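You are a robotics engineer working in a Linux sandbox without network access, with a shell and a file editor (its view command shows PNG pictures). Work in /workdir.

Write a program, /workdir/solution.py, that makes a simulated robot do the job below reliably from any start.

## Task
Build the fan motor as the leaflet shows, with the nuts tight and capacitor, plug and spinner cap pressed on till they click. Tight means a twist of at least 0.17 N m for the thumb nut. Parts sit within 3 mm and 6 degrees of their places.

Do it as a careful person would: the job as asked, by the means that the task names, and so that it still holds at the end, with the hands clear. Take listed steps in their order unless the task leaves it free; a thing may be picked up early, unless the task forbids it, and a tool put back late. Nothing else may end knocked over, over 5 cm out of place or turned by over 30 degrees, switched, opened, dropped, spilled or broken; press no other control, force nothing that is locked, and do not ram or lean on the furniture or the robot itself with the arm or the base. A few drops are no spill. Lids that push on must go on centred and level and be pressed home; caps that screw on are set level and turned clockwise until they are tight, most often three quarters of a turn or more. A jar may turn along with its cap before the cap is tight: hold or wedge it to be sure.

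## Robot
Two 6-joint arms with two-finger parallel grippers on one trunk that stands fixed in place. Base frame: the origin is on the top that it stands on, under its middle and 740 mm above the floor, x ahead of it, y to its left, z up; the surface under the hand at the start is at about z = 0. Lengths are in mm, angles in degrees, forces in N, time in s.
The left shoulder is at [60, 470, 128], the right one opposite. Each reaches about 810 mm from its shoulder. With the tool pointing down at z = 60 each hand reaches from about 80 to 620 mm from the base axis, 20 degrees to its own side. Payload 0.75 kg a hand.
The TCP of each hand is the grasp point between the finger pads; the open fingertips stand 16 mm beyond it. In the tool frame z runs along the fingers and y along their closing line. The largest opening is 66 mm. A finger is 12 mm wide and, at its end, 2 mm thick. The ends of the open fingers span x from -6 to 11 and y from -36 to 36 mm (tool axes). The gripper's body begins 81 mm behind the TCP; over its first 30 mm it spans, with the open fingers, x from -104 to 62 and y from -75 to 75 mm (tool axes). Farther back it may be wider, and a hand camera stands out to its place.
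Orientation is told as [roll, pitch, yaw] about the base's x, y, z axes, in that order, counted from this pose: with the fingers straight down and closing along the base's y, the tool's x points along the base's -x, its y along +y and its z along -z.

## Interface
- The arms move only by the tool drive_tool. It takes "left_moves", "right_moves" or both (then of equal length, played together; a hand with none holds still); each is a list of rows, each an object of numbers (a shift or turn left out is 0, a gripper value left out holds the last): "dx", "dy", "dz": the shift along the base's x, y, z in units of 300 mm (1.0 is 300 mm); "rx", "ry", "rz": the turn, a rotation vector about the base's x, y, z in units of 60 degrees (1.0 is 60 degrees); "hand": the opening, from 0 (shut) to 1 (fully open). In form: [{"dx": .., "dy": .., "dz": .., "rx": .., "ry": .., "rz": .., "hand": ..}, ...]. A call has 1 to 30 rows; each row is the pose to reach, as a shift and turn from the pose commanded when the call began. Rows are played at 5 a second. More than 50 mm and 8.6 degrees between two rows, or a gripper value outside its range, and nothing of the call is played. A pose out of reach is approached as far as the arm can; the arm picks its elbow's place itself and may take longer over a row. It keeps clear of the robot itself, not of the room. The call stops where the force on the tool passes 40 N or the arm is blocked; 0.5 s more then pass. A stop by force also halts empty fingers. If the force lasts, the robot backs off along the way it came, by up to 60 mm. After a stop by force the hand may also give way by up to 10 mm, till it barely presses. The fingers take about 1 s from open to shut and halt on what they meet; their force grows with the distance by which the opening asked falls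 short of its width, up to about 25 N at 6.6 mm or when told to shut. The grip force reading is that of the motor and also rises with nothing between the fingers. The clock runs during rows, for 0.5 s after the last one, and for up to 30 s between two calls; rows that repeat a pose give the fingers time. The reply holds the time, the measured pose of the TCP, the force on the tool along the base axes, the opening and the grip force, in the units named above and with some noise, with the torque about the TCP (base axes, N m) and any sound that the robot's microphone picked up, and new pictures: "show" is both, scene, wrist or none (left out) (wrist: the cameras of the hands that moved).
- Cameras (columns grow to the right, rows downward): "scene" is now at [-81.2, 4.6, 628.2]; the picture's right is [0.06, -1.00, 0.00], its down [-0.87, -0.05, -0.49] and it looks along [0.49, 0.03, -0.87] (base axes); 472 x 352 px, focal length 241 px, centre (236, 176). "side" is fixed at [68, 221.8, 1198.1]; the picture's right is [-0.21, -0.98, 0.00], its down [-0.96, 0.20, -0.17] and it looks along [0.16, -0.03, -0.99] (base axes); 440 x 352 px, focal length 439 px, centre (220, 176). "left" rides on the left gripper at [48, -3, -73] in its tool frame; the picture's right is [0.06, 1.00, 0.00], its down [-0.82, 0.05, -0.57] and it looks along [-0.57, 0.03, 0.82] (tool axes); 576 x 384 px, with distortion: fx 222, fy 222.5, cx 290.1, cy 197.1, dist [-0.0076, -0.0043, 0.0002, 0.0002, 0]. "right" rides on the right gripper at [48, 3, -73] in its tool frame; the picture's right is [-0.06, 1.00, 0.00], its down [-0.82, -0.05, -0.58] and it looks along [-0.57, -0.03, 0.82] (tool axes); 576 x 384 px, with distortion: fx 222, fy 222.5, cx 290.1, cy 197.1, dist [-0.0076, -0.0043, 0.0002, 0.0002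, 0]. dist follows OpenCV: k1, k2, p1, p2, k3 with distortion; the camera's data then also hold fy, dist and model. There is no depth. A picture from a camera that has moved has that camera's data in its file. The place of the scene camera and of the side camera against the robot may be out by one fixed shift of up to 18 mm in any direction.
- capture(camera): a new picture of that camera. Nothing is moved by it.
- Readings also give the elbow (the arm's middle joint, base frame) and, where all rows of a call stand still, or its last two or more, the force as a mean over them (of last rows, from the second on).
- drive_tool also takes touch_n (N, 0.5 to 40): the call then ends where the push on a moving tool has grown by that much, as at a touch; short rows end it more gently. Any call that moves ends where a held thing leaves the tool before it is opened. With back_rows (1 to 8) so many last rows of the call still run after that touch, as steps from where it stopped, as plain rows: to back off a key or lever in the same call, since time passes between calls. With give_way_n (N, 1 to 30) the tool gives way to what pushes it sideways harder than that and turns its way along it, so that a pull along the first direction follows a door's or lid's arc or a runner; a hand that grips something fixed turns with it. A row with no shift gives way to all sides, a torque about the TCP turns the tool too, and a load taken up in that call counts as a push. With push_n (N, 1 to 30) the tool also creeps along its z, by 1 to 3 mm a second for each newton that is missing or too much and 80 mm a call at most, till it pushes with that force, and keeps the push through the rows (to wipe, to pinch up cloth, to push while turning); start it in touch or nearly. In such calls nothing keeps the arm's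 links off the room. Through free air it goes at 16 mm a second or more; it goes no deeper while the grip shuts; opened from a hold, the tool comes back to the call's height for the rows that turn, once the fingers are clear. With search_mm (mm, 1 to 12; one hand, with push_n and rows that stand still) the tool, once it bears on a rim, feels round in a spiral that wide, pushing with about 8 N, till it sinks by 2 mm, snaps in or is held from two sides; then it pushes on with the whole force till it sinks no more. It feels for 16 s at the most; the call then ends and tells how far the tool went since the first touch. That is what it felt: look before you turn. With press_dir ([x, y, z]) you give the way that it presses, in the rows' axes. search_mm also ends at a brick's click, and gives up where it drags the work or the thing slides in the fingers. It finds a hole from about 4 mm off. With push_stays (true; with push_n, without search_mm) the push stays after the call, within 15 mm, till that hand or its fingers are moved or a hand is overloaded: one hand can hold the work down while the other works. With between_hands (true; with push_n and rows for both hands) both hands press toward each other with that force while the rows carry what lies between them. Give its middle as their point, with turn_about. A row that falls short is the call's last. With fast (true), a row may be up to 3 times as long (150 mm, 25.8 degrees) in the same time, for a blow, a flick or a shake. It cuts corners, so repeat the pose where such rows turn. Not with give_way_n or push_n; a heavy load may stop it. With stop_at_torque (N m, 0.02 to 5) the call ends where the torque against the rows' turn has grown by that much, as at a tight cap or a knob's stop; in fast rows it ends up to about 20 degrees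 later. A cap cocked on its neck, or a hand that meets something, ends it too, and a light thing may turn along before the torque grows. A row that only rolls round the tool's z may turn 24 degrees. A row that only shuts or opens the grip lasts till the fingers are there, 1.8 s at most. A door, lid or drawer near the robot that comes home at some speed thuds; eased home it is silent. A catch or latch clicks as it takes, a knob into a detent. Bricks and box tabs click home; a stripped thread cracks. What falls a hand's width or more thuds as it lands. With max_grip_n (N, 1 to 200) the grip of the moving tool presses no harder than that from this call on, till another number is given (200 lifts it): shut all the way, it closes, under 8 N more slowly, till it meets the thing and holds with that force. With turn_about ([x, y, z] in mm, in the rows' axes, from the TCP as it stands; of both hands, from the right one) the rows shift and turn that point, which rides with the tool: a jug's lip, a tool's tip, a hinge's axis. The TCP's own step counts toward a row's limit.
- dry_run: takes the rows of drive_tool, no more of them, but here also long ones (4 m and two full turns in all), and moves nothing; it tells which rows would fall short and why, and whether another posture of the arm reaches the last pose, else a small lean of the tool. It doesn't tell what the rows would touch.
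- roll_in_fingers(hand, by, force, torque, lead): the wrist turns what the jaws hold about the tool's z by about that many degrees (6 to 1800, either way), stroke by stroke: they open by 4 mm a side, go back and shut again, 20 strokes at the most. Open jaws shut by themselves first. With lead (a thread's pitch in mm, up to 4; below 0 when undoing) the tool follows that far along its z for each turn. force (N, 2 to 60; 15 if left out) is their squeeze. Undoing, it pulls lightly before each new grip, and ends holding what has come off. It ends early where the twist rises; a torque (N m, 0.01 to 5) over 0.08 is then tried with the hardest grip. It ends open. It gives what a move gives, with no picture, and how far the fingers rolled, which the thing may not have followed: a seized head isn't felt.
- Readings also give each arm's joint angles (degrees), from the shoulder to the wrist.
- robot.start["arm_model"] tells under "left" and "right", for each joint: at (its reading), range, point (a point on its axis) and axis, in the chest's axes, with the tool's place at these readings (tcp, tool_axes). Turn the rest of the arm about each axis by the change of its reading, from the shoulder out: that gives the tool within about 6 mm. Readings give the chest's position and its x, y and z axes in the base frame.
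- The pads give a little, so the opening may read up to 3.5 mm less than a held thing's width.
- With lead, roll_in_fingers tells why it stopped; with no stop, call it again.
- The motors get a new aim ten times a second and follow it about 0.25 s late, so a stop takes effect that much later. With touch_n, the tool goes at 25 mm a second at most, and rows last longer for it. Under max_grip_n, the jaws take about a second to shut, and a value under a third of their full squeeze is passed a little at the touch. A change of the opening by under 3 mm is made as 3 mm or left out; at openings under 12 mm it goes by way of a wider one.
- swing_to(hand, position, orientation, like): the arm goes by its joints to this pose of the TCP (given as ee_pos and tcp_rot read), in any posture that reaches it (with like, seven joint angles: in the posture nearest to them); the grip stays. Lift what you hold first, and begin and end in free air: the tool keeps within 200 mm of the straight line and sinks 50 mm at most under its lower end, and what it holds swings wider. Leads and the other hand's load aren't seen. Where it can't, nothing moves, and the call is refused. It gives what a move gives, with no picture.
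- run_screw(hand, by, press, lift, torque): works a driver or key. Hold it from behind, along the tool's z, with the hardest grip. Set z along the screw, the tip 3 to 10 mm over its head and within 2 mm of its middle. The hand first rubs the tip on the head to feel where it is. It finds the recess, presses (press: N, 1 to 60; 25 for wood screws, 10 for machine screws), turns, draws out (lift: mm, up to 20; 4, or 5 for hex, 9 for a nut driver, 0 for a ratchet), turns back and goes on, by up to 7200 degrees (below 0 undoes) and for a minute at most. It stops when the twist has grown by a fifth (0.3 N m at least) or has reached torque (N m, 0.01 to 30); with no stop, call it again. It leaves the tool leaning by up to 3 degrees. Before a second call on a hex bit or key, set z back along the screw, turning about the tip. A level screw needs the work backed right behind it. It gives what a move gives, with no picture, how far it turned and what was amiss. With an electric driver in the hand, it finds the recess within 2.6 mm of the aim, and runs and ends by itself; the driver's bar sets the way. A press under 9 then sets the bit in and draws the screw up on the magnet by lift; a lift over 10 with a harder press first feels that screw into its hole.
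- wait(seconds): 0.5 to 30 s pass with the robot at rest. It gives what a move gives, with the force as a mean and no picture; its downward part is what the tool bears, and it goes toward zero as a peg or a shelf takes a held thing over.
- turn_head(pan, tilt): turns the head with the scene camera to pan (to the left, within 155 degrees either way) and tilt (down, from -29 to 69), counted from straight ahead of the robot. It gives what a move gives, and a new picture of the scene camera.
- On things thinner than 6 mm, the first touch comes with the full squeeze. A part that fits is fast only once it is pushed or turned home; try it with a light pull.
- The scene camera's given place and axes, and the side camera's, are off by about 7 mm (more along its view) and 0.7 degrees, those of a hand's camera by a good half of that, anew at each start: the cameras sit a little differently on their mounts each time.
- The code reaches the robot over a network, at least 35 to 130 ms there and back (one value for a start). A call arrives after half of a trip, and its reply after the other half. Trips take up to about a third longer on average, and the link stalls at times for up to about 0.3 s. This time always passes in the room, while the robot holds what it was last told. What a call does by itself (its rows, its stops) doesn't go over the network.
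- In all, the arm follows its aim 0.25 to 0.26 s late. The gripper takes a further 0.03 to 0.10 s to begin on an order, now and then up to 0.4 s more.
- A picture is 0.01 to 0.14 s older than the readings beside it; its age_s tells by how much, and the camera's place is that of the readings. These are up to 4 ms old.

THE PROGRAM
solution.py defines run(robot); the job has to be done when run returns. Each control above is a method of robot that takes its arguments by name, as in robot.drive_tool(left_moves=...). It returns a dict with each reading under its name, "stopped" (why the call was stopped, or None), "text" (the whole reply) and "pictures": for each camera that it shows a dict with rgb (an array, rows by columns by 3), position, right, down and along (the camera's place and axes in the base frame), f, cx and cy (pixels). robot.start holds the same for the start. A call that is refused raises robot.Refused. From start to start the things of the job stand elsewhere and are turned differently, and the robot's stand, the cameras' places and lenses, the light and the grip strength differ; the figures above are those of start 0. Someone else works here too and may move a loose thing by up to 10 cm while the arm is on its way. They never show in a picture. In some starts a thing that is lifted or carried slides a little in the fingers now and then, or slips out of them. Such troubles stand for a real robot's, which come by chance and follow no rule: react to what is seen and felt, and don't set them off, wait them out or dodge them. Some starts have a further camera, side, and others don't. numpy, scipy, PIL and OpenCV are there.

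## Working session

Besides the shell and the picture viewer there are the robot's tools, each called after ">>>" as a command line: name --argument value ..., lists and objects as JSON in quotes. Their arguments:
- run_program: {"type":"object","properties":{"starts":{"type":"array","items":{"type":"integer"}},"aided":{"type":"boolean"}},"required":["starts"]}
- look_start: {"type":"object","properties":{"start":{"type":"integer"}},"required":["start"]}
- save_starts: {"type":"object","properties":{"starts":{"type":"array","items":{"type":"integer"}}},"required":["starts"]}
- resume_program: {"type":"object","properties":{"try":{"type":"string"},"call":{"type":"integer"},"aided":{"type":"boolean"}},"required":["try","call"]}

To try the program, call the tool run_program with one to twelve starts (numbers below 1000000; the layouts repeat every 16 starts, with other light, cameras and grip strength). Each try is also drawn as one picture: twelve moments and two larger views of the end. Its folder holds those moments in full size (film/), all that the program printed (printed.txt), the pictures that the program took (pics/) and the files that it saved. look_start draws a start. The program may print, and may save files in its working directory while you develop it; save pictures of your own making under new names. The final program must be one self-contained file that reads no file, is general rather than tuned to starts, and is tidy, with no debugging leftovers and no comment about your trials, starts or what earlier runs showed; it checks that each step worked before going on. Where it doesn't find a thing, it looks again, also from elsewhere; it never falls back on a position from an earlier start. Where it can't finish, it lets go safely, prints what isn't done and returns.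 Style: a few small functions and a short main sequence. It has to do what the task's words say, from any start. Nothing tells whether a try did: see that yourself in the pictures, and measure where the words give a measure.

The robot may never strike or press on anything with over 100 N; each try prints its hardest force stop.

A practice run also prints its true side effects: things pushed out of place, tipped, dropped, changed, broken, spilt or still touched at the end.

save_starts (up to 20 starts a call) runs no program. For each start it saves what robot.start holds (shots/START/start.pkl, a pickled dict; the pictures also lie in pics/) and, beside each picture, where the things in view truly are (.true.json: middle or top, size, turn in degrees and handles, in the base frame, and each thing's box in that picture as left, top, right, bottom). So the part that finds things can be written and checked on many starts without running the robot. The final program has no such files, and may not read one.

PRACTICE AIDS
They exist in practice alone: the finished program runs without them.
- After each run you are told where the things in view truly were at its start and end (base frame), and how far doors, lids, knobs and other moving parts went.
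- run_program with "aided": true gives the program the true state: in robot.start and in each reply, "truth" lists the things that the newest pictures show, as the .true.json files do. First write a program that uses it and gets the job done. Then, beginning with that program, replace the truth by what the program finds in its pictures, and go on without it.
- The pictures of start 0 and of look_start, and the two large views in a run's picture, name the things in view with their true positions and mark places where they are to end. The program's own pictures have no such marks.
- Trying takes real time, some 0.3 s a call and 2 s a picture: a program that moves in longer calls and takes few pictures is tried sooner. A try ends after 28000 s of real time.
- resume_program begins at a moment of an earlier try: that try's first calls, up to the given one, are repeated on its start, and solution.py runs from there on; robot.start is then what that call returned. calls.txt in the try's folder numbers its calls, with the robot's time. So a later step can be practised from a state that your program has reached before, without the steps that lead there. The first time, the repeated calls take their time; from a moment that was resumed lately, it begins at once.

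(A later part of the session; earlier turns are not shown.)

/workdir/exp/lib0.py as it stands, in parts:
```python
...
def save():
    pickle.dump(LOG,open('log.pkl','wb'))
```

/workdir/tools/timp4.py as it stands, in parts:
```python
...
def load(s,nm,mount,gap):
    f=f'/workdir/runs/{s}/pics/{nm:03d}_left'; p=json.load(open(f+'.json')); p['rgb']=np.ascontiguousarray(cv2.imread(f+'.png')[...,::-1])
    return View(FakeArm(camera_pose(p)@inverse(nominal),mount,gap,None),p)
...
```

```bash
cd /workdir; cat src/i_bench.py | sed -n 20,220p; grep -n "twins" src/*.py
```

```text
# The paints that give some kinds away, and the inner and outer radius of the ring that these paints fill.
LARGE_KINDS = (((IMPELLER,), ('blue',), 0, 86), ((YOKE,), ('iron', 'black', 'grey'), 39, 54),
               ((SHIELD,), ('grey', 'steel', 'white'), 45, 54), ((ROTOR,), ('steel', 'grey', 'iron'), 0, 21))
SMALL_KINDS = (((RED_POLE, YELLOW_POLE), ('red', 'copper'), 0, 12), ((YELLOW_POLE, NUT, SPACER), ('brass', 'yellow'), 0, 9),
               ((BEARING, PLUG, CAP, CAPACITOR, COLLAR), ('white', 'grey', 'steel', 'black', 'iron'), 0, 15))


class Bench:
    """The two arms, and what is known of the table: fixed things, built-in parts, loose parts and other clutter."""

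    def __init__(self, robot, needed):
        self.left, self.right = self.arms = Arm(robot, 'left'), Arm(robot, 'right')
        self.needed, self.working = collections.Counter(needed), self.left
        self.fixed, self.leaflets, self.built, self.loose, self.lost = {}, [], [], [], []
        self.clutter, self.bumps = 160, 0

    def things(self, but=()):
        return [*self.fixed.items(), *[(part.kind, part.at) for part in self.leaflets + self.built + self.loose if part not in but]]

    def near(self, spot, but=()):
        """The known things close enough to a spot to hide it or show behind it."""
        return [(kind, at) for kind, at in self.things(but) if np.linalg.norm((at[:3, 3] - spot)[:2]) < kind.radius + 70]

    def relief(self, but=()):
        """What the hand keeps clear of; a lost part may still be where it was."""
        lost = [(part.kind, part.at) for part in self.lost if part.kind in self.missing()]
        return Relief([(MAST, np.eye(4)), *self.things(but), *lost], self.clutter)

    def ground(self):
        return Relief([*self.fixed.items(), *[(part.kind, part.at) for part in self.built]])

    def missing(self):
        return self.needed - collections.Counter(part.kind for part in self.loose + self.built + [arm.load for arm in self.arms] if part)

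    def go(self, arm, goal, **options):
        """Takes a hand to a pose over whatever is in the way, or may have been put there; the other hand makes room."""
        if arm is not self.working:
            self.go(self.working, PARKED[self.working.side])
            self.working = arm
        tallest = max(kind.corners[:, 2].max() for kind in [RED_POLE, *self.missing(), *[part.kind for part in self.loose]])
        if arm.drive(route(arm, goal, self.relief(), tallest + 25 + 50 * min(self.bumps, 2)), **options):
            self.bumps += 1
            arm.move(shift(z=30) @ arm.tool)
            raise Mishap('the hand met something on its way')
        if np.linalg.norm((arm.tool - goal)[:3, 3]) > 60:
            arm.shunned.append(goal)
            raise Mishap('the arm could not get past the robot itself')

    def look(self, arm, goal, **options):
        self.go(arm, goal, show='wrist', **options)
        return seen_by(arm)

    def look_at(self, spot, views):
        """A close view of a spot, from another side than the views that there are."""
        relief, choices = self.relief(), []
        tools = shift(*spot + 12 * Z) @ YAWS[:, None] @ LOOKS
        rays = apply(tools.reshape(-1, 4, 4), self.left.mount[:3, 3]) - (spot + 12 * Z)
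        sight = spot + 12 * Z + rays[:, None] * np.linspace(0.15, 0.8, 14)[:, None]
        cost = np.linalg.norm(rays, axis=1) / 60 + 2 * np.any(relief.under(sight) > sight[..., 2].clip(70), axis=1)
        cost += 3 * (relief.under(tools[..., :3, 3], 75) > tools[..., 2, 3] - 2 * TIP).ravel()
        for view in close_views(views, spot):
            cost += 3 * (1 - np.linalg.norm(unit(rays) - unit(view.at[:3, 3] - spot), axis=1) / 0.45).clip(0)
        for arm in self.arms:
            total = cost + costs(arm, tools @ shift(z=10), 66, relief).ravel() + 1.5 * (arm is not self.working)
            choices.append((total.min(), arm, tools.reshape(-1, 4, 4)[total.argmin()]))
        total, arm, tool = min(choices, key=lambda choice: choice[0])
        return [self.look(arm, tool, opening=66)] if np.isfinite(total) else []

    def look_closer(self, spots, views):
        """More views, till each spot shows in two close ones."""
        views, waiting = list(views), [spot for spot in spots for _ in range(2)]
        while waiting:
            arm = self.working
            spot = waiting.pop(np.argmin([np.linalg.norm(spot - arm.tool[:3, 3]) + 900 * (arm.sign * spot[1] < -40) for spot in waiting]))
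            if len(close_views(views, spot)) < 2:
                views += self.look_at(spot, views)
        return views

    def overview(self):
        """Views of the whole table, from a little elsewhere each time."""
        views, aside = [], shift(*RANDOM.uniform(-20, 20, 2) * bool(self.fixed), 30 * bool(self.built))
        for arm in sorted(self.arms, key=lambda arm: arm.sign):
            views += [self.look(arm, aside @ hand_pose(*place), opening=66) for place in OVERVIEW[arm.side]]
            arm.white = np.median([view.table for view in views if view.arm is arm], axis=0)
        for view in views:
            view.table = view.table_colour(view.arm.white)
        return views

    def survey(self):
        """Looks the whole table over for the parts that are missing or in doubt."""
        views = self.overview()
        if not self.fixed:
            self.fixed = Calibration(self.arms, views).places
            self.leaflets = [Part(LEAFLET, at) for at in Hints(views, self.things(), (340, -800), TABLE[1], 4).leaflets()]
        self.loose = [part for part in self.loose if part.quality > SURE]
        hints = Hints(views, self.things(), *TABLE)
        self.take_stock(hints, views, LARGE_KINDS)
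        self.clutter = hints.heights()
        spots = itertools.islice(hints.spots(self.missing_paints(), 0, 12), self.missing().total() + 6)
        views = self.look_closer(spots, views)
        hints = Hints(views, self.things(), *TABLE)
        self.take_stock(hints, views, LARGE_KINDS + SMALL_KINDS)
        self.clutter = hints.heights()

    def take_inventory(self):
        """Surveys the table till all parts are known, as one may be moved meanwhile; doubtful ones get another look."""
        for _ in range(3):
            self.survey()
            for part in [part for part in self.loose if part.quality < SURE]:
                self.loose.remove(part)
                self.search(part)
            log('INVENTORY', len(self.loose), 'missing', [kind.name for kind in self.missing()])
            if not self.missing():
                return

    def search(self, lost):
        """Looks for a part that has gone missing: where it last was, then farther and farther around, then all over the motor."""
        spot, views, ground = lost.middle * [1, 1, 0], [], self.ground()
        self.lost = [Part(lost.kind, ground.settle(lost.kind, lost.at))]
        if ground.under(spot, 9) > 22:
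            views = self.look_closer([self.lost[0].middle], [])
            seen = [track(lost.kind, view, at, stiffness(3, 5), self.near(spot)) for view in views for at in (lost.at, self.lost[0].at)]
            log('  on the motor', np.array([part.quality for part in seen]))
            self.loose += sorted((part for part in seen if part.quality > SURE - 0.05), key=lambda part: part.quality)[-1:]
        for radius, count in ((0, 1), (85, 4), (175, 6)):
            if self.missing():
                for at in YAWS[::len(YAWS) // count]:
                    views += self.look_at(spot + radius * at[:3, 0], views)
                bounds = np.clip(spot[:2] + np.outer([-1, 1], max(radius, 60) + 90), (-120, TABLE[0][1]), TABLE[1])
                hints = Hints(views, self.things(), *bounds)
                views = self.look_closer(itertools.islice(hints.spots(self.missing_paints(), 0, 12), 2 + count // 6), views)
                self.take_stock(Hints(views, self.things(), *bounds), views, LARGE_KINDS + SMALL_KINDS)
        if self.missing()[lost.kind] and lost.kind.radius < 40:
            self.search_motor(lost.kind)

    def search_motor(self, kind):
        """Looks for a small part that has fallen on the motor. A find counts once a further view bears it out."""
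        middle, ground, views = self.fixed[BASE][:3, 3], self.ground(), []
        for at in QUARTERS:
            views += self.look_at(middle + 25 * at[:3, 0] + min(ground.under(middle, 50), 80) * Z, views)
        spots = [middle + radius * at[:3, 0] for radius, stride in ((24, 2), (48, 1)) for at in YAWS[::stride] if views]
        parts = [part for spot in spots for part in recognise([kind], views, spot, ground, self.near(spot))[:1]
                 if part.quality > SURE and part.evidence > 45]
        parts = [part for part in parts if not any(other.kind is kind and other.overlaps(part) for other in self.built)]
        log('  over the motor', len(views), *[f'q {p.quality:.2f} ev {p.evidence:.0f} {p.middle.round()};' for p in parts])
        for part in sorted(parts, key=lambda part: -part.evidence)[:2]:
            for view in self.look_at(part.middle, views):
                seen = track(kind, view, part.at, stiffness(3, 5), self.near(part.middle), 2, 3)
                log('  borne out', seen.quality)
                if seen.quality > SURE:
                    self.loose.append(seen)
                    return

    def missing_paints(self):
        return {paint for kinds, paints, _, _ in LARGE_KINDS + SMALL_KINDS if set(kinds) & set(self.missing()) for paint in paints}

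    def take_stock(self, hints, views, groups):
        """Adds the missing parts of these groups that the views show."""
        ground, leaflets = self.ground(), Relief([(part.kind, part.at) for part in self.leaflets])
        for part in self.loose:
            hints.forget(part.kind, part.at)
        found = []
        for kinds, *marks in groups:
            wanted = collections.Counter({kind: self.missing()[kind] for kind in kinds})
            for spot in itertools.islice(hints.spots(*marks), wanted.total() + 6):
                if not +wanted:
                    break
                parts = [part for part in recognise(kinds, views, spot, ground, self.near(spot))
                         if part.quality > LIKELY and leaflets.under(part.middle) < 30]
                log('  spot', spot[:2], *[f'{p.kind.name} q {p.quality:.2f} ev {p.evidence:.0f} {p.middle.round()} t{angle_between(p.at[:3, 2], Z):.0f};' for p in parts[:2]])
                if parts and (parts[0].quality > SURE + 0.05 or any(map(parts[0].overlaps, found))):
                    hints.forget(parts[0].kind, parts[0].at)
                    wanted[parts[0].kind] -= parts[0].quality > SURE
                found += parts
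        found = [part for part in found if all(part.evidence > 0.75 * other.evidence for other in found if part.overlaps(other))]
        for part in sorted(found, key=lambda part: -part.quality - np.log(abs(part.evidence))):
            if self.missing()[part.kind] and not any(map(part.overlaps, self.loose)):
                self.loose.append(part)
                hints.forget(part.kind, part.at)


def seen_by(arm):
    pictures = arm.reply['pictures'] or arm.robot.capture(camera=arm.side)['pictures']
    return View(arm, pictures[arm.side])


def close_views(views, spot):
    near = [view for view in views if np.linalg.norm(view.at[:3, 3] - spot) < 235 and view.shows(spot + 15 * DIRECTIONS[70::5]).all()]
    return best_views(near, spot, 15, 2) if near else []
src/c_models.py:115:    its twins are the other half turns, which it may be mistaken for. It can rest with each of the given directions
src/c_models.py:124:        self.twins = [p for p in (turn(Z, 180), over, over @ turn(Z, 180)) if not any(np.allclose(p, same) for same in self.alike)]
src/j_handle.py:51:    seen, *twins = [tracked(part.at @ twin) for twin in [np.eye(4), *part.kind.twins]]
src/j_handle.py:53:        twins += [other for other in recognise([part.kind], [view], part.middle * [1, 1, 0], ground, known)[:1]
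src/j_handle.py:55:    log('   refit', part.kind.name, 'q %.2f' % seen.quality, np.array([twin.quality for twin in twins]), difference(seen.at, part.at) * DEG)
src/j_handle.py:57:    twin = max(twins, key=lambda twin: twin.quality, default=seen)
```

```bash
cd /workdir; python3 - <<'E'
from PIL import Image, ImageDraw
a=[('158',n) for n in (613,631,649,657)]+[('140',n) for n in (739,764,786,788,793,794,798,800)]
W=Image.new('RGB',(576*3,384*4))
for i,(s,n) in enumerate(a):
    im=Image.open(f'runs/026_start{s}/pics/{n}_left.png').convert('RGB'); ImageDraw.Draw(im).text((5,5),f'{s} {n}',fill='red'); W.paste(im,(576*(i%3),384*(i//3)))
W.save('view/n.png')
E
```

```text
(no output)
```

View /workdir/view/n.png

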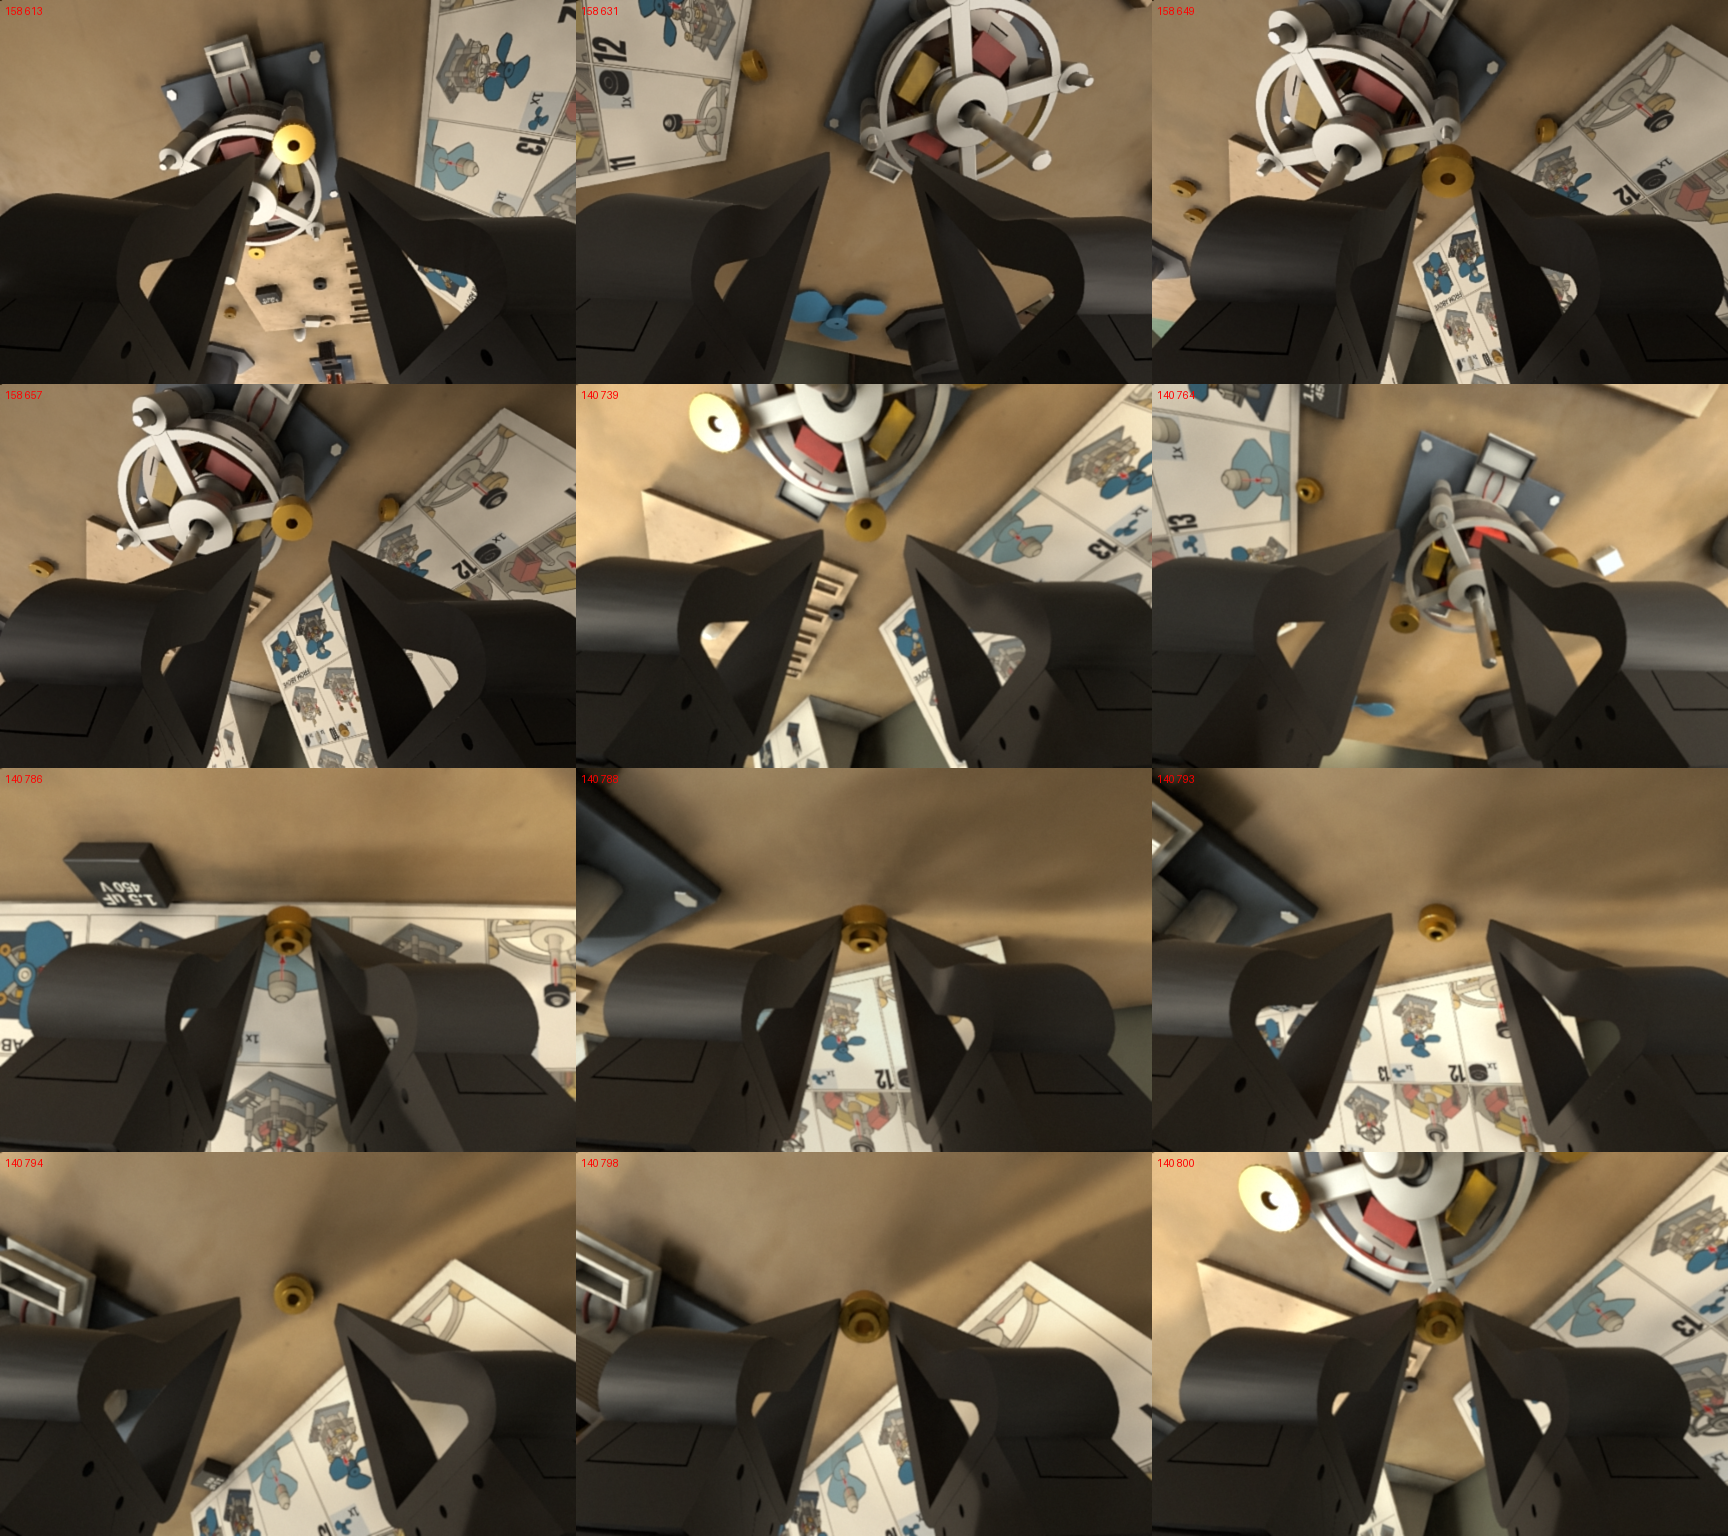

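```bash
cd /workdir; sed -n 200,260p src/j_handle.py; grep -n "LEAFLET" src/*.py; grep -n "class Relief" -A62 src/*.py | cut -d- -f3- | cut -c1-190; grep -n "def track" -A22 src/f_find.py
```

```text
    plans = [plan for plan in moving_plans(bench, part, bench.relief(but=[part])) if plan.cost < 25]
    if plans:
        carry_out(bench, min(plans, key=lambda plan: plan.cost), far_from)
    return bool(plans)


def make_room(bench, part):
    """Moves away a neighbour that is in the hands' way to a part; tells whether there was one."""
    def without(*others):
        return awkwardness(bench, part, bench.relief(but=[part, *others]))

    gaps = {other: np.linalg.norm((other.middle - part.middle)[:2]) - other.kind.radius for other in bench.loose}
    neighbours = sorted((other for other in gaps if other is not part and gaps[other] < 120), key=gaps.get)
    if without(*neighbours) > without() - 6:
        return False
    return any(move_away(bench, other, [part]) for other in sorted(neighbours, key=without)[:2])


def fetch(bench, kind, place, lean):
    """Gets a part into the left hand, held so that it can go to its place with the hand leaning no more than so
    many degrees. One that lies on the motor comes first. A part that is out of reach or lies on its side is first
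    set down nearer or upright."""
    def fallen(part):
        return part.kind is kind and (part.middle[2] > 50 or part.overlaps(Part(kind, place)))

    grips, relief = GRIPS[kind], bench.relief(but=list(filter(fallen, bench.loose)))
    fitting = costs(bench.left, (place @ kind.alike)[:, None] @ grips.holds, grips.widths + 7, relief).min(axis=0)
    fitting = np.where(grips.leans <= lean, fitting + grips.leans / 12, np.inf)
    log(' fitting', fitting.min(), grips.leans[fitting.argmin()], grips.widths[fitting.argmin()], grips.costs[fitting.argmin()])
    if not np.isfinite(fitting.min()):
        raise Unfinished(f'the hand has no room to fit the {kind.name}')
    for _ in range(5):
        if not any(part.kind is kind for part in bench.loose):
            bench.take_inventory()
        parts = [part for part in bench.loose if part.kind is kind]
        if not parts:
            raise Unfinished(f'no {kind.name} was found')
        plan = best_plan(bench, list(filter(fallen, parts)) or parts, fitting - fitting.min())
        if plan.cost > 12 and make_room(bench, plan.part):
            continue
        if not np.isfinite(plan.cost):
            bench.loose.remove(plan.part)
            raise Mishap(f'the hand has no room to take the {kind.name}', plan.part)
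        carry_out(bench, plan)
        if plan.direct:
            return
    raise Mishap(f'the {kind.name} could not be brought within reach')
src/c_models.py:132:LEAFLET = Kind('leaflet', leaflet_model(), spacing=50)
src/i_bench.py:114:            self.leaflets = [Part(LEAFLET, at) for at in Hints(views, self.things(), (340, -800), TABLE[1], 4).leaflets()]
src/f_find.py:5:class Relief:
    """How high things stand over each spot of the table."""
    CELL, CORNER, SHAPE = 1.5, np.array([-150, -630]), np.array([600, 980])

    def __init__(self, things, heights=0):
        self.heights = np.zeros(self.SHAPE, np.float32)
        triangles = [solid.facing(at, at[:3, 3] + 1e6 * Z) for solid, at in things]
        triangles = np.concatenate(triangles + [np.zeros((0, 3, 3))])
        corners = np.int32(((triangles[..., :2] - self.CORNER) / self.CELL - 0.5)[..., ::-1] * 16)
        tops = triangles[..., 2].max(axis=1)
        for index in tops.argsort():
            cv2.fillConvexPoly(self.heights, corners[index], tops[index], shift=4)
        self.heights, self.maps = np.maximum(self.heights, heights), {}

    def grown(self, margin):
        """The greatest height within a margin of each cell; the least one, for a margin below 0."""
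        if margin not in self.maps:
            self.maps[margin] = (cv2.dilate if margin > 0 else cv2.erode)(self.heights, disc(abs(margin) / self.CELL))
        return self.maps[margin]

    def under(self, points, margin=0):
        return self.grown(margin)[self.cells(points)]

    def cells(self, points):
        return tuple(((points[..., n] - self.CORNER[n]) / self.CELL).astype(np.int32).clip(0, self.SHAPE[n] - 1) for n in (0, 1))

    def settle(self, kind, poses, free=0.0):
        """The poses, each raised or lowered till it lies within so many mm of resting."""
        points = apply(poses, kind.hull)
        low, high = (np.max(self.under(points, margin) - points[..., 2], axis=-1) for margin in (-3, 3 if free else -3))
        return pose(poses[..., :3, :3], poses[..., :3, 3] + np.clip(0, low - free, high + free)[..., None] * Z)


def disc(radius):
    return cv2.getStructuringElement(cv2.MORPH_ELLIPSE, (2 * int(round(radius)) + 1,) * 2)


class Hints:
    """What the views agree on about a rectangle of the table, apart from the known things: where each paint is,
    and where anything at all stands."""
    LEVELS = (2, 12, 34)

    def __init__(self, views, known, low, high, step=3):
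        self.step = step
        self.grid = np.stack(np.meshgrid(*map(np.arange, low, high, [step] * 2), 0, indexing='ij'), -1)[:, :, 0] * 1.0
        ground = Relief(known)
        floor = self.grid + ground.under(self.grid)[..., None].clip(0, 12) * Z
        usual = np.ones((len(PAINT),) + floor.shape[:2], np.float32)
        usual[:2], usual[PAINT['plate']] = 4, np.where(ground.under(self.grid, 3) == 10, 8, 0.3 if known else 4)
        masks = [view.without(known) for view in views]
        self.maps = np.array([self.agreement(views, masks, floor + level * Z, usual) for level in self.LEVELS])
        self.occupied = np.uint8(np.sum(self.maps[0] * (usual <= 1), axis=0) > 0.3)
        self.clear(np.linalg.norm(self.grid, axis=2) < 68)

    def agreement(self, views, masks, points, usual):
        total, weights = np.zeros_like(usual), np.zeros_like(usual[0])
        for view, mask in zip(views, masks):
            pixels, rays = view.project(points), view.at[:3, 3] - points
            weight = view.sample(pixels, mask) * np.float32(rays[..., 2] * 250 / np.einsum('...i,...i', rays, rays)) ** 2
            seen = weight > 0.05
            density = paint_density(view.colours(view.sample(pixels)[seen])) * usual[:, seen]
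            total[:, seen] += weight[seen] * np.sqrt(density / (density.sum(axis=0) + 2))
            weights[seen] += weight[seen]
226:def track(kind, view, expected, prior, known, mm=5, degrees=6):
227-    """A thing that is expected within so many mm and degrees of a pose, as a view shows it."""
228-    patch = Patch(view, apply(expected, kind.middle), kind.radius + mm, known)
229-    rounds = [(1, 300, mm, degrees), (1, 160, mm / 2, degrees / 2), (1, 90, mm / 4, degrees / 4)]
230-    starts = expected, climb(kind, [patch], expected[None], rounds)[0]
231-    return max((rated(kind, fit(kind, [view], expected, prior, known, start=start), [patch]) for start in starts),
232-               key=lambda part: part.quality)
233-
234-
235-def find_in(view, kind, poses):
236-    """The fit of a large thing in a view whose own place is only roughly known, near one of these poses."""
237-    patch = Patch(view, apply(poses[len(poses) // 2], kind.middle), 1.1 * kind.radius)
238-    at = climb(kind, [patch], poses, [(20, 20, 5, (2.5, 2.5, 4)), (6, 40, 3, 2), (3, 50, 1.5, 1)])[0]
239-    return fit(kind, [view], at, stiffness(10, 4), spreads=WIDE)
240-
241-
242-def find_fixed(kind, views, guesses, mm, degrees):
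243-    """The pose of the base or the board, which stand flat. Each guess is a set of poses at one spot."""
244-    grid = np.linspace(-mm, mm, 13)
245-    shaken = np.array([shift(x, y) @ turn(Z, yaw) for x in grid for y in grid for yaw in np.linspace(-degrees, degrees, 11)])
246-    for poses in guesses:
247-        near = best_views(views, poses[0][:3, 3], kind.radius, 3)
248-        fits = [[find_in(view, kind, at @ shaken) for view in near] for at in poses]
```

```bash
cd /workdir; cat runs/026_start158/pics/613_left.json; echo; cat runs/026_start158/pics/631_left.json; echo; head -5 runs/026_start158/calls.txt; wc -l runs/026_start158/calls.txt; ls runs/026_start158/pics | sort -n | tail -3; python3 - <<'E'
import re,glob
for s,lo,hi in (('158',455,560),('140',600,720)):
    L=[l.split() for l in open(f'runs/026_start{s}/calls.txt') if l[0].isdigit()]
    t=[float(l[1]) for l in L]
    print(s,len(L),' '.join(f'{L[i][0]}:{t[i]-t[i-1]:.1f}' for i in range(lo,hi)))
E
grep -l "ROLLED" runs/*/printed.txt | wc -l; grep -h -B8 "MISHAP the thumb nut does not sit" runs/0[12]*/printed.txt | cut -c1-220 | tail -70
```

```text
{"position": [422.9, 161.5, 229.6], "right": [0.9712, -0.2383, 0.0023], "down": [-0.2026, -0.8206, 0.5344], "along": [-0.1254, -0.5194, -0.8453], "f": 222.0, "cx": 290.1, "cy": 197.1, "fy": 222.5, "dist": [-0.0076, -0.0043, 0.0002, 0.0002, 0], "model": "radial", "age_s": 0.028}
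{"position": [434.4, 75.0, 230.1], "right": [-0.8929, -0.4478, -0.0466], "down": [-0.3834, 0.7021, 0.6001], "along": [-0.236, 0.5538, -0.7985], "f": 222.0, "cx": 290.1, "cy": 197.1, "fy": 222.5, "dist": [-0.0076, -0.0043, 0.0002, 0.0002, 0], "model": "radial", "age_s": 0.025}
1 3.9 s drive_tool
2 7.2 s drive_tool
3 11.6 s drive_tool
4 16.3 s drive_tool
5 21.0 s drive_tool
928 runs/026_start158/calls.txt
988_left.png
989_left.json
989_left.png
158 928 456:1.0 457:1.0 458:1.3 459:1.8 460:6.2 461:1.6 462:1.2 463:1.2 464:0.9 465:1.8 466:0.8 467:2.6 468:1.0 469:1.0 470:1.0 471:2.0 472:0.7 473:4.8 474:1.3 475:1.9 476:7.5 477:2.9 478:4.7 479:0.8 480:2.2 481:1.0 482:1.0 483:1.0 484:1.3 485:1.8 486:7.3 487:2.8 488:1.4 489:0.8 490:1.5 491:1.4 492:1.7 493:5.6 494:3.4 495:5.3 496:4.6 497:0.9 498:2.2 499:0.9 500:1.0 501:1.2 502:1.3 503:1.8 504:7.0 505:2.6 506:1.2 507:1.0 508:0.9 509:1.0 510:1.0 511:2.1 512:0.8 513:2.4 514:0.9 515:1.0 516:1.0 517:1.9 518:0.8 519:3.0 520:1.3 521:1.7 522:5.8 523:3.4 524:1.5 525:2.3 526:1.1 527:1.1 528:1.9 529:1.8 530:6.4 531:3.5 532:1.5 533:2.4 534:0.9 535:1.0 536:1.0 537:1.9 538:0.8 539:4.5 540:1.2 541:1.8 542:6.4 543:2.3 544:1.1 545:1.8 546:1.0 547:0.9 548:1.0 549:1.4 550:1.7 551:5.7 552:1.3 553:1.1 554:1.2 555:1.0 556:0.9 557:2.0 558:1.4 559:1.8 560:1.5
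140 1142 601:1.0 602:1.9 603:0.7 604:3.9 605:1.2 606:3.5 607:1.0 608:1.0 609:1.8 610:0.8 611:4.2 612:1.1 613:3.6 614:1.0 615:1.1 616:0.8 617:5.8 618:1.1 619:3.7 620:1.0 621:0.9 622:1.4 623:0.8 624:4.5 625:1.2 626:3.6 627:0.9 628:1.4 629:0.8 630:4.9 631:1.2 632:3.8 633:0.9 634:1.8 635:0.7 636:5.3 637:1.2 638:1.5 639:0.9 640:1.0 641:1.0 642:1.1 643:0.8 644:4.0 645:0.7 646:1.5 647:1.1 648:1.8 649:8.4 650:2.2 651:5.3 652:1.9 653:1.0 654:2.2 655:0.9 656:1.0 657:1.4 658:1.7 659:6.4 660:1.4 661:0.8 662:1.7 663:1.4 664:1.8 665:5.8 666:3.8 667:5.3 668:3.9 669:1.0 670:2.3 671:1.3 672:1.8 673:5.9 674:1.6 675:1.1 676:1.1 677:1.0 678:0.9 679:1.8 680:1.2 681:1.8 682:1.5 683:2.5 684:0.8 685:2.4 686:1.0 687:0.9 688:1.4 689:0.7 690:3.4 691:1.2 692:0.9 693:3.6 694:1.0 695:0.9 696:1.0 697:1.4 698:0.7 699:3.4 700:1.2 701:0.9 702:3.6 703:0.9 704:1.2 705:1.2 706:1.7 707:3.4 708:4.6 709:6.3 710:5.0 711:1.0 712:3.4 713:4.5 714:5.0 715:5.3 716:7.0 717:3.0 718:3.8 719:5.6 720:7.0
0
```

```bash
cd /workdir; grep -n "def leaflet_model" -A8 src/c_models.py; grep -n "def leaflets" -A25 src/f_find.py; grep -n "def heights" -A12 src/f_find.py; ls -t exp | head -5; cat exp/$(ls -t exp | head -1); grep -n "class View" -A28 src/e_view.py; grep -n "def rated" -A10 src/f_find.py; tail -c 1500 runs/026_start158/printed.txt
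```

```text
40:def leaflet_model():
41-    """A sheet that leans back by 30 degrees on its stand, with its lower edge along y."""
42-    return loft([np.c_[rectangle(max(z - 12, 0) * 0.577, 170, -218, 218), np.full(4, z)]
43-                 for z in np.arange(0, 290, 12)] + [np.tile([170, 0, 288], (4, 1))], 'white')
44-
45-
46-def yoke_model():
47-    eighth = [(47, 0), (47, 7.4), (40, 4.4), (40, 10.5), (40, 16.57), (36.1, 20.47), (32.19, 24.38)]
48-    quarter = np.array(eighth + [(28.28, 28.28)] + [(y, x) for x, y in eighth[:0:-1]])
84:    def leaflets(self):
85-        """The poses of the two leaflets, whose pale sheets hide the far side of the table."""
86-        pale = np.tensordot([(name in ('white', 'grey', 'steel')) - (name in ('table', 'wood')) for name in PAINT], self.maps[0], 1)
87-        grid, yaws, heat = np.mgrid[-80:81:self.step, -260:261:self.step, :1].T[0].swapaxes(0, 1), range(-6, 7, 2), []
88-        for yaw in yaws:
89-            behind, aside, _ = np.moveaxis(apply(turn(Z, -yaw), grid), -1, 0)
90-            kernel = np.where((behind > 0) & (np.abs(aside) < 212), 1.0 * (behind < 72), -0.5 * (np.abs(behind) < 32))
91-            heat.append(cv2.filter2D(pale, -1, kernel * self.step ** 2, borderType=cv2.BORDER_CONSTANT))
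92-        heat = np.array(heat) * (np.abs(self.grid[..., 0] - 510) < 90)
93-        for _ in range(2):
94-            yaw, *cell = np.unravel_index(heat.argmax(), heat.shape)
95-            DBG.append(heat.max())
96-            if heat.max() > 1500:
97-                yield shift(*self.grid[tuple(cell)] - 4 * X) @ turn(Z, yaws[yaw])
98-            heat *= np.abs(self.grid[..., 1] - self.grid[tuple(cell)][1]) > 420
99-
100-    def heights(self):
101-        """A guess at the height of unknown things, as for a Relief. Beyond both sides anything may stand."""
102-        some, large, _ = self.blobs()
103-        inward = cv2.distanceTransform(cv2.morphologyEx(large, cv2.MORPH_CLOSE, disc(5)), cv2.DIST_L2, 3) * self.step
104-        beside_arm = np.hypot(self.grid[..., 0], np.abs(self.grid[..., 1]) - 470) < 240
105-        heights = np.maximum(some * 40.0, (inward > 0) * (60 + 3 * inward).clip(0, np.where(beside_arm, 130, 280)))
106-        heights[:, [0, -1]] = 180
107-        scale, corner = self.step / Relief.CELL, (self.grid[0, 0, :2] - Relief.CORNER) / Relief.CELL - 0.5
108-        return cv2.warpAffine(np.float32(heights), np.c_[scale * np.eye(2), corner[::-1]], tuple(Relief.SHAPE[::-1]),
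109-                              flags=cv2.INTER_NEAREST, borderMode=cv2.BORDER_REPLICATE)
100:    def heights(self):
101-        """A guess at the height of unknown things, as for a Relief. Beyond both sides anything may stand."""
102-        some, large, _ = self.blobs()
103-        inward = cv2.distanceTransform(cv2.morphologyEx(large, cv2.MORPH_CLOSE, disc(5)), cv2.DIST_L2, 3) * self.step
104-        beside_arm = np.hypot(self.grid[..., 0], np.abs(self.grid[..., 1]) - 470) < 240
105-        heights = np.maximum(some * 40.0, (inward > 0) * (60 + 3 * inward).clip(0, np.where(beside_arm, 130, 280)))
106-        heights[:, [0, -1]] = 180
107-        scale, corner = self.step / Relief.CELL, (self.grid[0, 0, :2] - Relief.CORNER) / Relief.CELL - 0.5
108-        return cv2.warpAffine(np.float32(heights), np.c_[scale * np.eye(2), corner[::-1]], tuple(Relief.SHAPE[::-1]),
109-                              flags=cv2.INTER_NEAREST, borderMode=cv2.BORDER_REPLICATE)
110-
111-    def spots(self, paints, inner, outer):
112-        """Places with these paints in a ring around them and little beside it, the likeliest first."""
dry9.py
e30.py
e15.py
e14.py
e11.py
def run(robot):
    r = Logged(robot); bench = Bench(r, [s.kind for s in STEPS]); t = _time.process_time()
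    B = robot.things[0][1]; bench.fixed = {BASE: B, BOARD: robot.things[1][1]}; bench.clutter = np.zeros_like(Relief([]).heights)
    for arm in bench.arms: arm.white = None
    rest = robot.things[2:-1]
    for step in STEPS[:8]:
        th = next(x for x in rest if x[0] is step.kind); rest = [x for x in rest if x is not th]; th[1] = B @ step.place; bench.built.append(Part(step.kind, th[1]))
    th = next(x for x in rest if x[0] is BEARING); rest = [x for x in rest if x is not th]
    th[1] = B @ shift(-22.5, 0, 83.5) @ turn(Y, 42) @ shift(*-BEARING.middle)
    bench.loose = [Part(k, at, 0.8, 100) for k, at in rest]
    bench.search(Part(BEARING, B @ shift(-30, 10, 190)))
    print('found', [p.middle for p in bench.loose if p.kind is BEARING], 'true', apply(th[1], BEARING.middle))
    persist(bench, build, STEPS[8], tries=2)
    print('built', len(bench.built), 'cpu %.0f' % (_time.process_time() - t))
25:class View:
26-    """A hand camera's picture, with the camera's pose and the part of the picture that the hand leaves free."""
27-
28-    def __init__(self, arm, picture):
29-        self.arm, self.read, self.gap = arm, arm.joints - arm.offsets, arm.gap
30-        self.lens = lens(picture['f'], picture['cx'], picture['cy'], picture.get('fy'))
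31-        rgb = np.ascontiguousarray(picture['rgb'])
32-        self.image = cv2.GaussianBlur(cv2.undistort(rgb, self.lens, np.float64(picture.get('dist', [0] * 5))), (0, 0), 0.5)
33-        self.place()
34-        self.table = self.table_colour(arm.white)
35-
36-    def place(self):
37-        self.tool = self.arm.chain(self.read + self.arm.offsets)[0]
38-        self.at = self.tool @ self.arm.mount
39-        self.free = np.ones(self.image.shape[:2], np.uint8)
40-        for finger in finger_corners(self.gap):
41-            pixels = np.rint(self.project(apply(self.tool, finger))).astype(np.int32)
42-            cv2.fillConvexPoly(self.free, cv2.convexHull(pixels), 0)
43-        self.free = cv2.erode(self.free, np.ones((7, 7), np.uint8), borderValue=0)
44-
45-    @property
46-    def hand(self):
47-        """The fingers and what they hold, as pairs of solid and pose."""
48-        fingers = [(FINGER, self.tool @ np.diag([1, side, 1, 1]) @ shift(y=self.gap / 2)) for side in (1, -1)]
49-        return fingers + [(self.arm.load.kind, self.tool @ self.arm.load.at)] if self.arm.load else fingers
50-
51-    def without(self, things):
52-        """The free part of the picture, less what shows things higher than the board."""
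53-        mask = self.free.copy()
177:def rated(kind, fitted, patches):
178-    """A fit as a part."""
179-    edges, paints, possible = sum(patch.score(kind, fitted.at[None])[0] for patch in patches)
180-    share = fitted.share + np.mean([marking(kind, fitted.at, patch.view) for patch in patches])
181-    return Part(kind, fitted.at, share + (edges + paints) / (possible + 100), (edges + paints) * share)
182-
183-
184-Guess = collections.namedtuple('Guess', 'score kind at leaning odds')
185-
186-
187-def guessed(kind, rest, patches, spot, ground):
Mishap: the thumb nut does not sit fast in its place.
Mishap: the hand has no room to take the thumb nut.
Mishap: the hand has no room to take the thumb nut.
Mishap: the hand has no room to take the thumb nut.
Mishap: the hand has no room to take the thumb nut.
Mishap: the hand has no room to take the thumb nut.
Mishap: the hand has no room to take the thumb nut.
Mishap: the hand has no room to take the thumb nut.
Mishap: the hand has no room to take the thumb nut.
Mishap: the hand has no room to take the thumb nut.
Stopped, as the hand has no room to take the thumb nut. Not fitted: thumb nut, plug, capacitor, drive collar, impeller, spinner cap
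```

```bash
cd /workdir; python3 - <<'E'
import glob
for d in sorted(glob.glob('runs/026_start*')):
    L=[l.split() for l in open(d+'/calls.txt') if l[0].isdigit()]
    t=[float(l[1]) for l in L]; dt=[0]+[b-a for a,b in zip(t,t[1:])]
    out=[];last=-99
    for i in range(3,len(dt)-3):
        if dt[i-1]<0.86 and dt[i]>3.2 and dt[i+1]<1.5 and 1.15<dt[i-2]<2.3 and (max(dt[i+2:i+4])>3.2 or i-last<10):
            out.append(('| ' if i-last>14 else '')+f'{dt[i]:.1f}'); last=i
    print(d[-3:],' '.join(out)[:260])
    if d.endswith('158'): print(' '.join(f'{L[i][0]}:{dt[i]:.1f}' for i in range(556,580)))
E
cat exp/dry7.py | head -50; ls shots | tr '\n' ' '
```

```text
128 | 4.6 | 3.5 | 3.8 | 3.3 4.9 3.3 4.1 | 4.2 4.6 4.2 4.6 3.7 | 4.7 3.4 5.0 4.2 | 5.8 | 4.4
133 | 3.7 | 4.2 4.6 4.3 | 4.9 4.1 4.1 3.3 | 3.4 3.7 4.2 3.4 5.6 4.5 | 3.4 | 3.4 | 3.8 | 4.3 | 3.6
134 | 4.5 | 3.5 4.2 4.6 3.5 | 4.7 4.2 4.7 5.1 | 3.5 4.0 4.4 | 3.9 | 3.5 3.9 4.8 | 5.1 | 3.5 | 4.5
135 | 4.5 | 3.2 | 3.3 3.8 5.0 3.3 | 3.4 3.4 4.6 6.2 4.6 | 3.3 3.8 | 5.0 | 4.2 4.4 | 4.6 4.1 | 4.4 | 3.9
137 | 4.3 | 3.5 | 3.8 4.6 5.0 4.1 | 3.3 | 4.2 3.4 4.1 5.8 4.0 | 3.4 3.8 4.2 4.6 | 3.4 4.6 3.7 4.2 3.8 3.8 | 3.7
139 | 4.3 | 3.6 | 3.9 4.6 4.1 | 3.4 3.5 4.3 4.2 3.8 | 4.2 3.5 3.4 3.9 3.4 3.4 4.5 | 3.6 4.7 3.8 | 3.4 3.8 3.8 | 4.3
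140 | 4.2 | 3.7 | 4.7 3.8 3.8 3.4 3.9 4.6 4.1 | 3.4 3.4 3.3 4.6 4.1 | 4.4 3.9 4.2 4.5 4.9 5.3 | 3.4 3.4 | 3.4 3.3 5.2 5.1 | 3.3 | 3.4 3.4 | 3.4 | 3.3
141 | 4.3 | 3.3 | 3.7 | 3.4 | 4.2 5.4 4.2 3.2 | 3.3 4.2 4.2 3.8 3.3 4.2 3.3 | 4.3 3.4 4.2 3.8 3.8 4.3 3.5 | 3.4 3.8 4.5 4.2 3.4 4.6 | 4.2 | 3.4
145 | 4.4 | 4.2 4.7 4.2 4.4 4.2 4.2 | 3.4 4.2 4.6 3.4 3.5 3.4 4.2 | 3.8 3.7 3.8 3.8 3.8 4.2 3.7 3.7 | 3.4 | 4.0 4.2 3.4 3.5 3.8 3.8 4.5 | 4.8
146 | 4.5 | 3.9 | 4.6 4.2 4.1 5.4 4.2 | 5.8 5.0 5.0 3.4 4.6 | 3.5 4.2 4.6 4.3 3.4 | 3.3 4.6 5.3 3.3 4.3 3.4 | 4.1 | 3.3
158 | 4.8 | 4.5 | 3.4 | 3.4 5.4 | 5.1 | 3.4 4.6 3.8 3.8 3.6 | 3.3 | 3.8 | 4.6
557:2.0 558:1.4 559:1.8 560:1.5 561:3.0 562:0.8 563:2.1 564:1.0 565:0.9 566:1.1 567:1.2 568:0.7 569:3.4 570:1.1 571:1.0 572:3.6 573:0.9 574:1.2 575:1.3 576:1.8 577:3.8 578:4.3 579:6.1 580:1.8
159 | 5.3 | 3.8 | 3.4 3.9 4.6 4.1 5.0 | 3.8 3.8 5.4 4.3 4.2 4.2 4.9 | 3.8 3.7 4.6 4.6 4.6 4.9 3.7 | 4.5 3.3 4.2 4.9 3.8 | 4.3 | 3.5
def run(robot):
    r = Logged(robot); bench = Bench(r, [s.kind for s in STEPS]); t = _time.process_time(); bad = []
    B = robot.things[0][1]; bench.fixed = {BASE: B, BOARD: robot.things[1][1]}; bench.clutter = np.zeros_like(Relief([]).heights)
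    for arm in bench.arms: arm.white = None
    rest = robot.things[2:-1]; first = int(_os.environ.get('FIRST', 7))
    for step in STEPS[:first]:
        th = next(x for x in rest if x[0] is step.kind); rest = [x for x in rest if x is not th]; th[1] = B @ step.place; bench.built.append(Part(step.kind, th[1]))
    bench.loose = [Part(k, at, 0.8, 100) for k, at in rest]
    for n, step in list(enumerate(STEPS))[first:int(_os.environ.get('LAST', 19))]:
        log('STEP', n, step.kind.name, 'cpu %.0f' % (_time.process_time() - t))
        try:
            if n in (0, 17): persist(bench, prepare, n, tries=3)
            persist(bench, build, step, tries=2)
        except Unfinished as e:
            log('UNFINISHED', e); bad.append(n)
        except Exception:
            log('CRASH', _tb.format_exc()); bad.append(-n)
    persist(bench, clear_away)
    log('END', bad); print('step', n, 'bad', bad, 'cpu %.0f' % (_time.process_time() - t))
0 1 10 11 12 13 14 15 16 17 2 20 21 22 24 25 26 29 30 4 5 6 7 8 9 
```

```bash
cd /workdir; cat exp/e30.py | head -40; cat tools/dry.py | head -30; grep -n "def marking" -A16 src/*.py; sed -n 184,225p src/f_find.py; python3 - <<'E'
import json,glob
for s in (14,):
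    f=sorted(glob.glob(f'/workdir/shots/{s}/pics/*scene*.true.json')+glob.glob(f'/workdir/shots/{s}/*scene*.true.json'))[0]
    j=json.load(open(f)); j=j if isinstance(j,list) else j.get('things',j)
    for t in j:
        if 'leaf' in str(t) or 'base' in str(t)[:40]: print(t)
E
```

```text
def run(robot):
    robot = Logged(robot)
    arm = Arm(robot, 'left')
    arm.move(shift(30, 30, -20) @ arm.tool)
    for n in range(2):
        print(arm.roll(160), arm.joints)
        arm.trim(shift(z=-3) @ arm.tool, PADS, 0.8)
        print(arm.roll(-160, stop_at_torque=0.08), arm.joints, arm.reply['stopped'])
    print(arm.roll(0), arm.joints)
    arm.trim(shift(z=-4) @ arm.tool, PADS, 0.8)
    print(arm.roll(arm.joints[5] - 45, 10, stop_at_torque=0.19), arm.joints, arm.reply['stopped'])
    print(arm.roll(arm.joints[5] - 16, 10, stop_at_torque=0.27), arm.joints, arm.reply['stopped'])
from fake import *
import dev
st=int(sys.argv[2]) if len(sys.argv)>2 else 0
K=dev._kinds(); B,P=pickle.load(open('/workdir/view/cal1.pkl','rb'))[st][1]
things=[(BASE,B),(BOARD,P)]+[(K[n],at) for n,at,q,ok in pickle.load(open(f'/workdir/view/gt{st}.pkl','rb'))]
things.append((Solid(box(0,4,-210,210,0,300,'white'),50),B@shift(175)@turn(Y,15)))
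os.makedirs(f'/tmp/dry{st}',exist_ok=True); src=open(sys.argv[1]).read(); os.chdir(f'/tmp/dry{st}'); dev._LOG=open('dev.txt','w'); exec(compile(src,sys.argv[1],'exec'),vars(dev)); r=Fake(st,things)
if os.environ.get('PROF'):
    import cProfile,pstats; pr=cProfile.Profile(); pr.runcall(dev.run,r); pstats.Stats(pr).sort_stats('cumtime').print_stats(40)
else: dev.run(r)
print('calls',r.n,'pics',r.pics,'t',r.t)
src/f_find.py:159:def marking(kind, at, view):
src/f_find.py-160-    """What a view adds to a pose by the mark that tells a part's ends apart: the plug's blue loop, the copper that
src/f_find.py-161-    shows at a pole's foot, or the lettering on the capacitor's upper half."""
src/f_find.py-162-    eye = apply(inverse(at), view.at[:3, 3]) - kind.middle
src/f_find.py-163-    if kind is PLUG:
src/f_find.py-164-        return np.clip(view.mean_colour(apply(at, LOOP[1:-1, :3, 3])) @ [0, 1, -1] - 0.4, 0, 0.25)
src/f_find.py-165-    if kind in (RED_POLE, YELLOW_POLE) and abs(unit(eye)[2]) > 0.55:
src/f_find.py-166-        end = apply(at, np.mgrid[-2:3:2, -7:8:2, :1].reshape(3, -1).T + (25.5 + 24 * np.sign(eye[2])) * Z)
src/f_find.py-167-        copper, bobbin = PAINT_MEANS[[PAINT['copper'], PAINT['red' if kind is RED_POLE else 'yellow']], 1:]
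src/f_find.py-168-        covered = (view.mean_colour(end)[1:] - copper) @ (bobbin - copper) / np.sum((bobbin - copper) ** 2)
src/f_find.py-169-        return np.clip(0.45 * (covered - 0.65) * np.sign(eye[2]), -0.12, 0.04) * view.shows(end).all()
src/f_find.py-170-    if kind is CAPACITOR and abs(unit(eye)[1]) > 0.3:
src/f_find.py-171-        line = np.mgrid[-14:15:2, :1, -2:3:2].reshape(3, -1).T + 7.8 * np.sign(eye) * Y
src/f_find.py-172-        upper, lower = (apply(at, line + height * Z) for height in (23.5, 6.5))
src/f_find.py-173-        return np.clip((view.mean_colour(upper) - view.mean_colour(lower))[0] / 4, -0.15, 0.1) * view.shows(np.r_[upper, lower]).all()
src/f_find.py-174-    return 0
src/f_find.py-175-
Guess = collections.namedtuple('Guess', 'score kind at leaning odds')


def guessed(kind, rest, patches, spot, ground):
    """The pose near a spot in which a kind of thing best explains some patches, on one of its rests or, if none is
    given, leaning. Things seldom lean or stand on their heads."""
    leaning, size = rest is None, kind.radius
    count = (4000 if leaning else 900) // min(len(kind.alike), 3)
    yaws = Rotation.from_rotvec(RANDOM.uniform(0, 2 * np.pi, (count, 1)) * Z).as_matrix()
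    rotations = Rotation.random(count, RANDOM).as_matrix() if leaning else yaws @ rest[:3, :3]
    middles = spot + RANDOM.normal(size=(count, 3)) * (size / 4 + 1) * [1, 1, 0]
    rounds = [(keep * (1 + 3 * leaning), copies, size * mm, degrees * np.array([leaning, leaning, 1])) for keep, copies, mm, degrees in
              ((12, 14, 0.1, 10), (5, 20, 0.06, 6), (2, 24, 0.035, 3.5), (1, 24, 0.02, 2))]
    at = climb(kind, patches, ground.settle(kind, pose(rotations, middles - rotations @ kind.middle)), rounds,
               lambda tried: ground.settle(kind, tried, 1.5))[0]
    odds = (0.9 if leaning else 1) * (0.8 if (at @ kind.alike)[:, 2, 2].max() < -0.5 else 1)
    return Guess(odds * sum(patch.score(kind, at[None])[0, :2].sum() for patch in patches), kind, at, leaning, odds)


def recognise(kinds, views, spot, ground, known):
    """What the thing near a spot may be, among these kinds; the likeliest first."""
    def fitted(guess):
        expected, prior = ((guess.at, stiffness((4, 4, 1), 8)) if guess.leaning else
                           (ground.settle(guess.kind, guess.at), stiffness((4, 4, 0.3), (0.5, 0.5, 8))))
        part = rated(guess.kind, fit(guess.kind, views, expected, prior, known, (2, 1.5, 1.2, 1), guess.at), patches)
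        return Part(part.kind, part.at, part.quality - 0.4 * (1 - guess.odds), part.evidence * guess.odds)

    radius = max(kind.radius for kind in kinds)
    centre = spot * [1, 1, 0] + (ground.under(spot, -3) + min(radius * 0.6, kinds[0].middle[2])) * Z
    views = best_views(views, centre, radius, 3)
    if not views:
        return []
    patches = [Patch(view, centre, radius + 4, known) for view in views]
    guesses = sorted((guessed(kind, rest, patches, spot, ground) for kind in kinds for rest in kind.rests), key=lambda guess: -guess.score)
    parts = [fitted(guess) for guess in guesses[:4] if guess.score > 0.6 * guesses[0].score]
    best = max(parts, key=lambda part: part.evidence, default=None)
    if radius < 40 and best and (0.2 < best.quality < 0.7 or ground.under(best.middle, 24) - ground.under(best.middle, -24) > 2):
        leaning = [guessed(kind, None, patches, best.middle, ground) for kind in list(dict.fromkeys(guess.kind for guess in guesses))[:3]]
        parts += [fitted(guess) for guess in leaning if guess.score > 0.7 * guesses[0].score]
    return sorted(parts, key=lambda part: -part.evidence)
```

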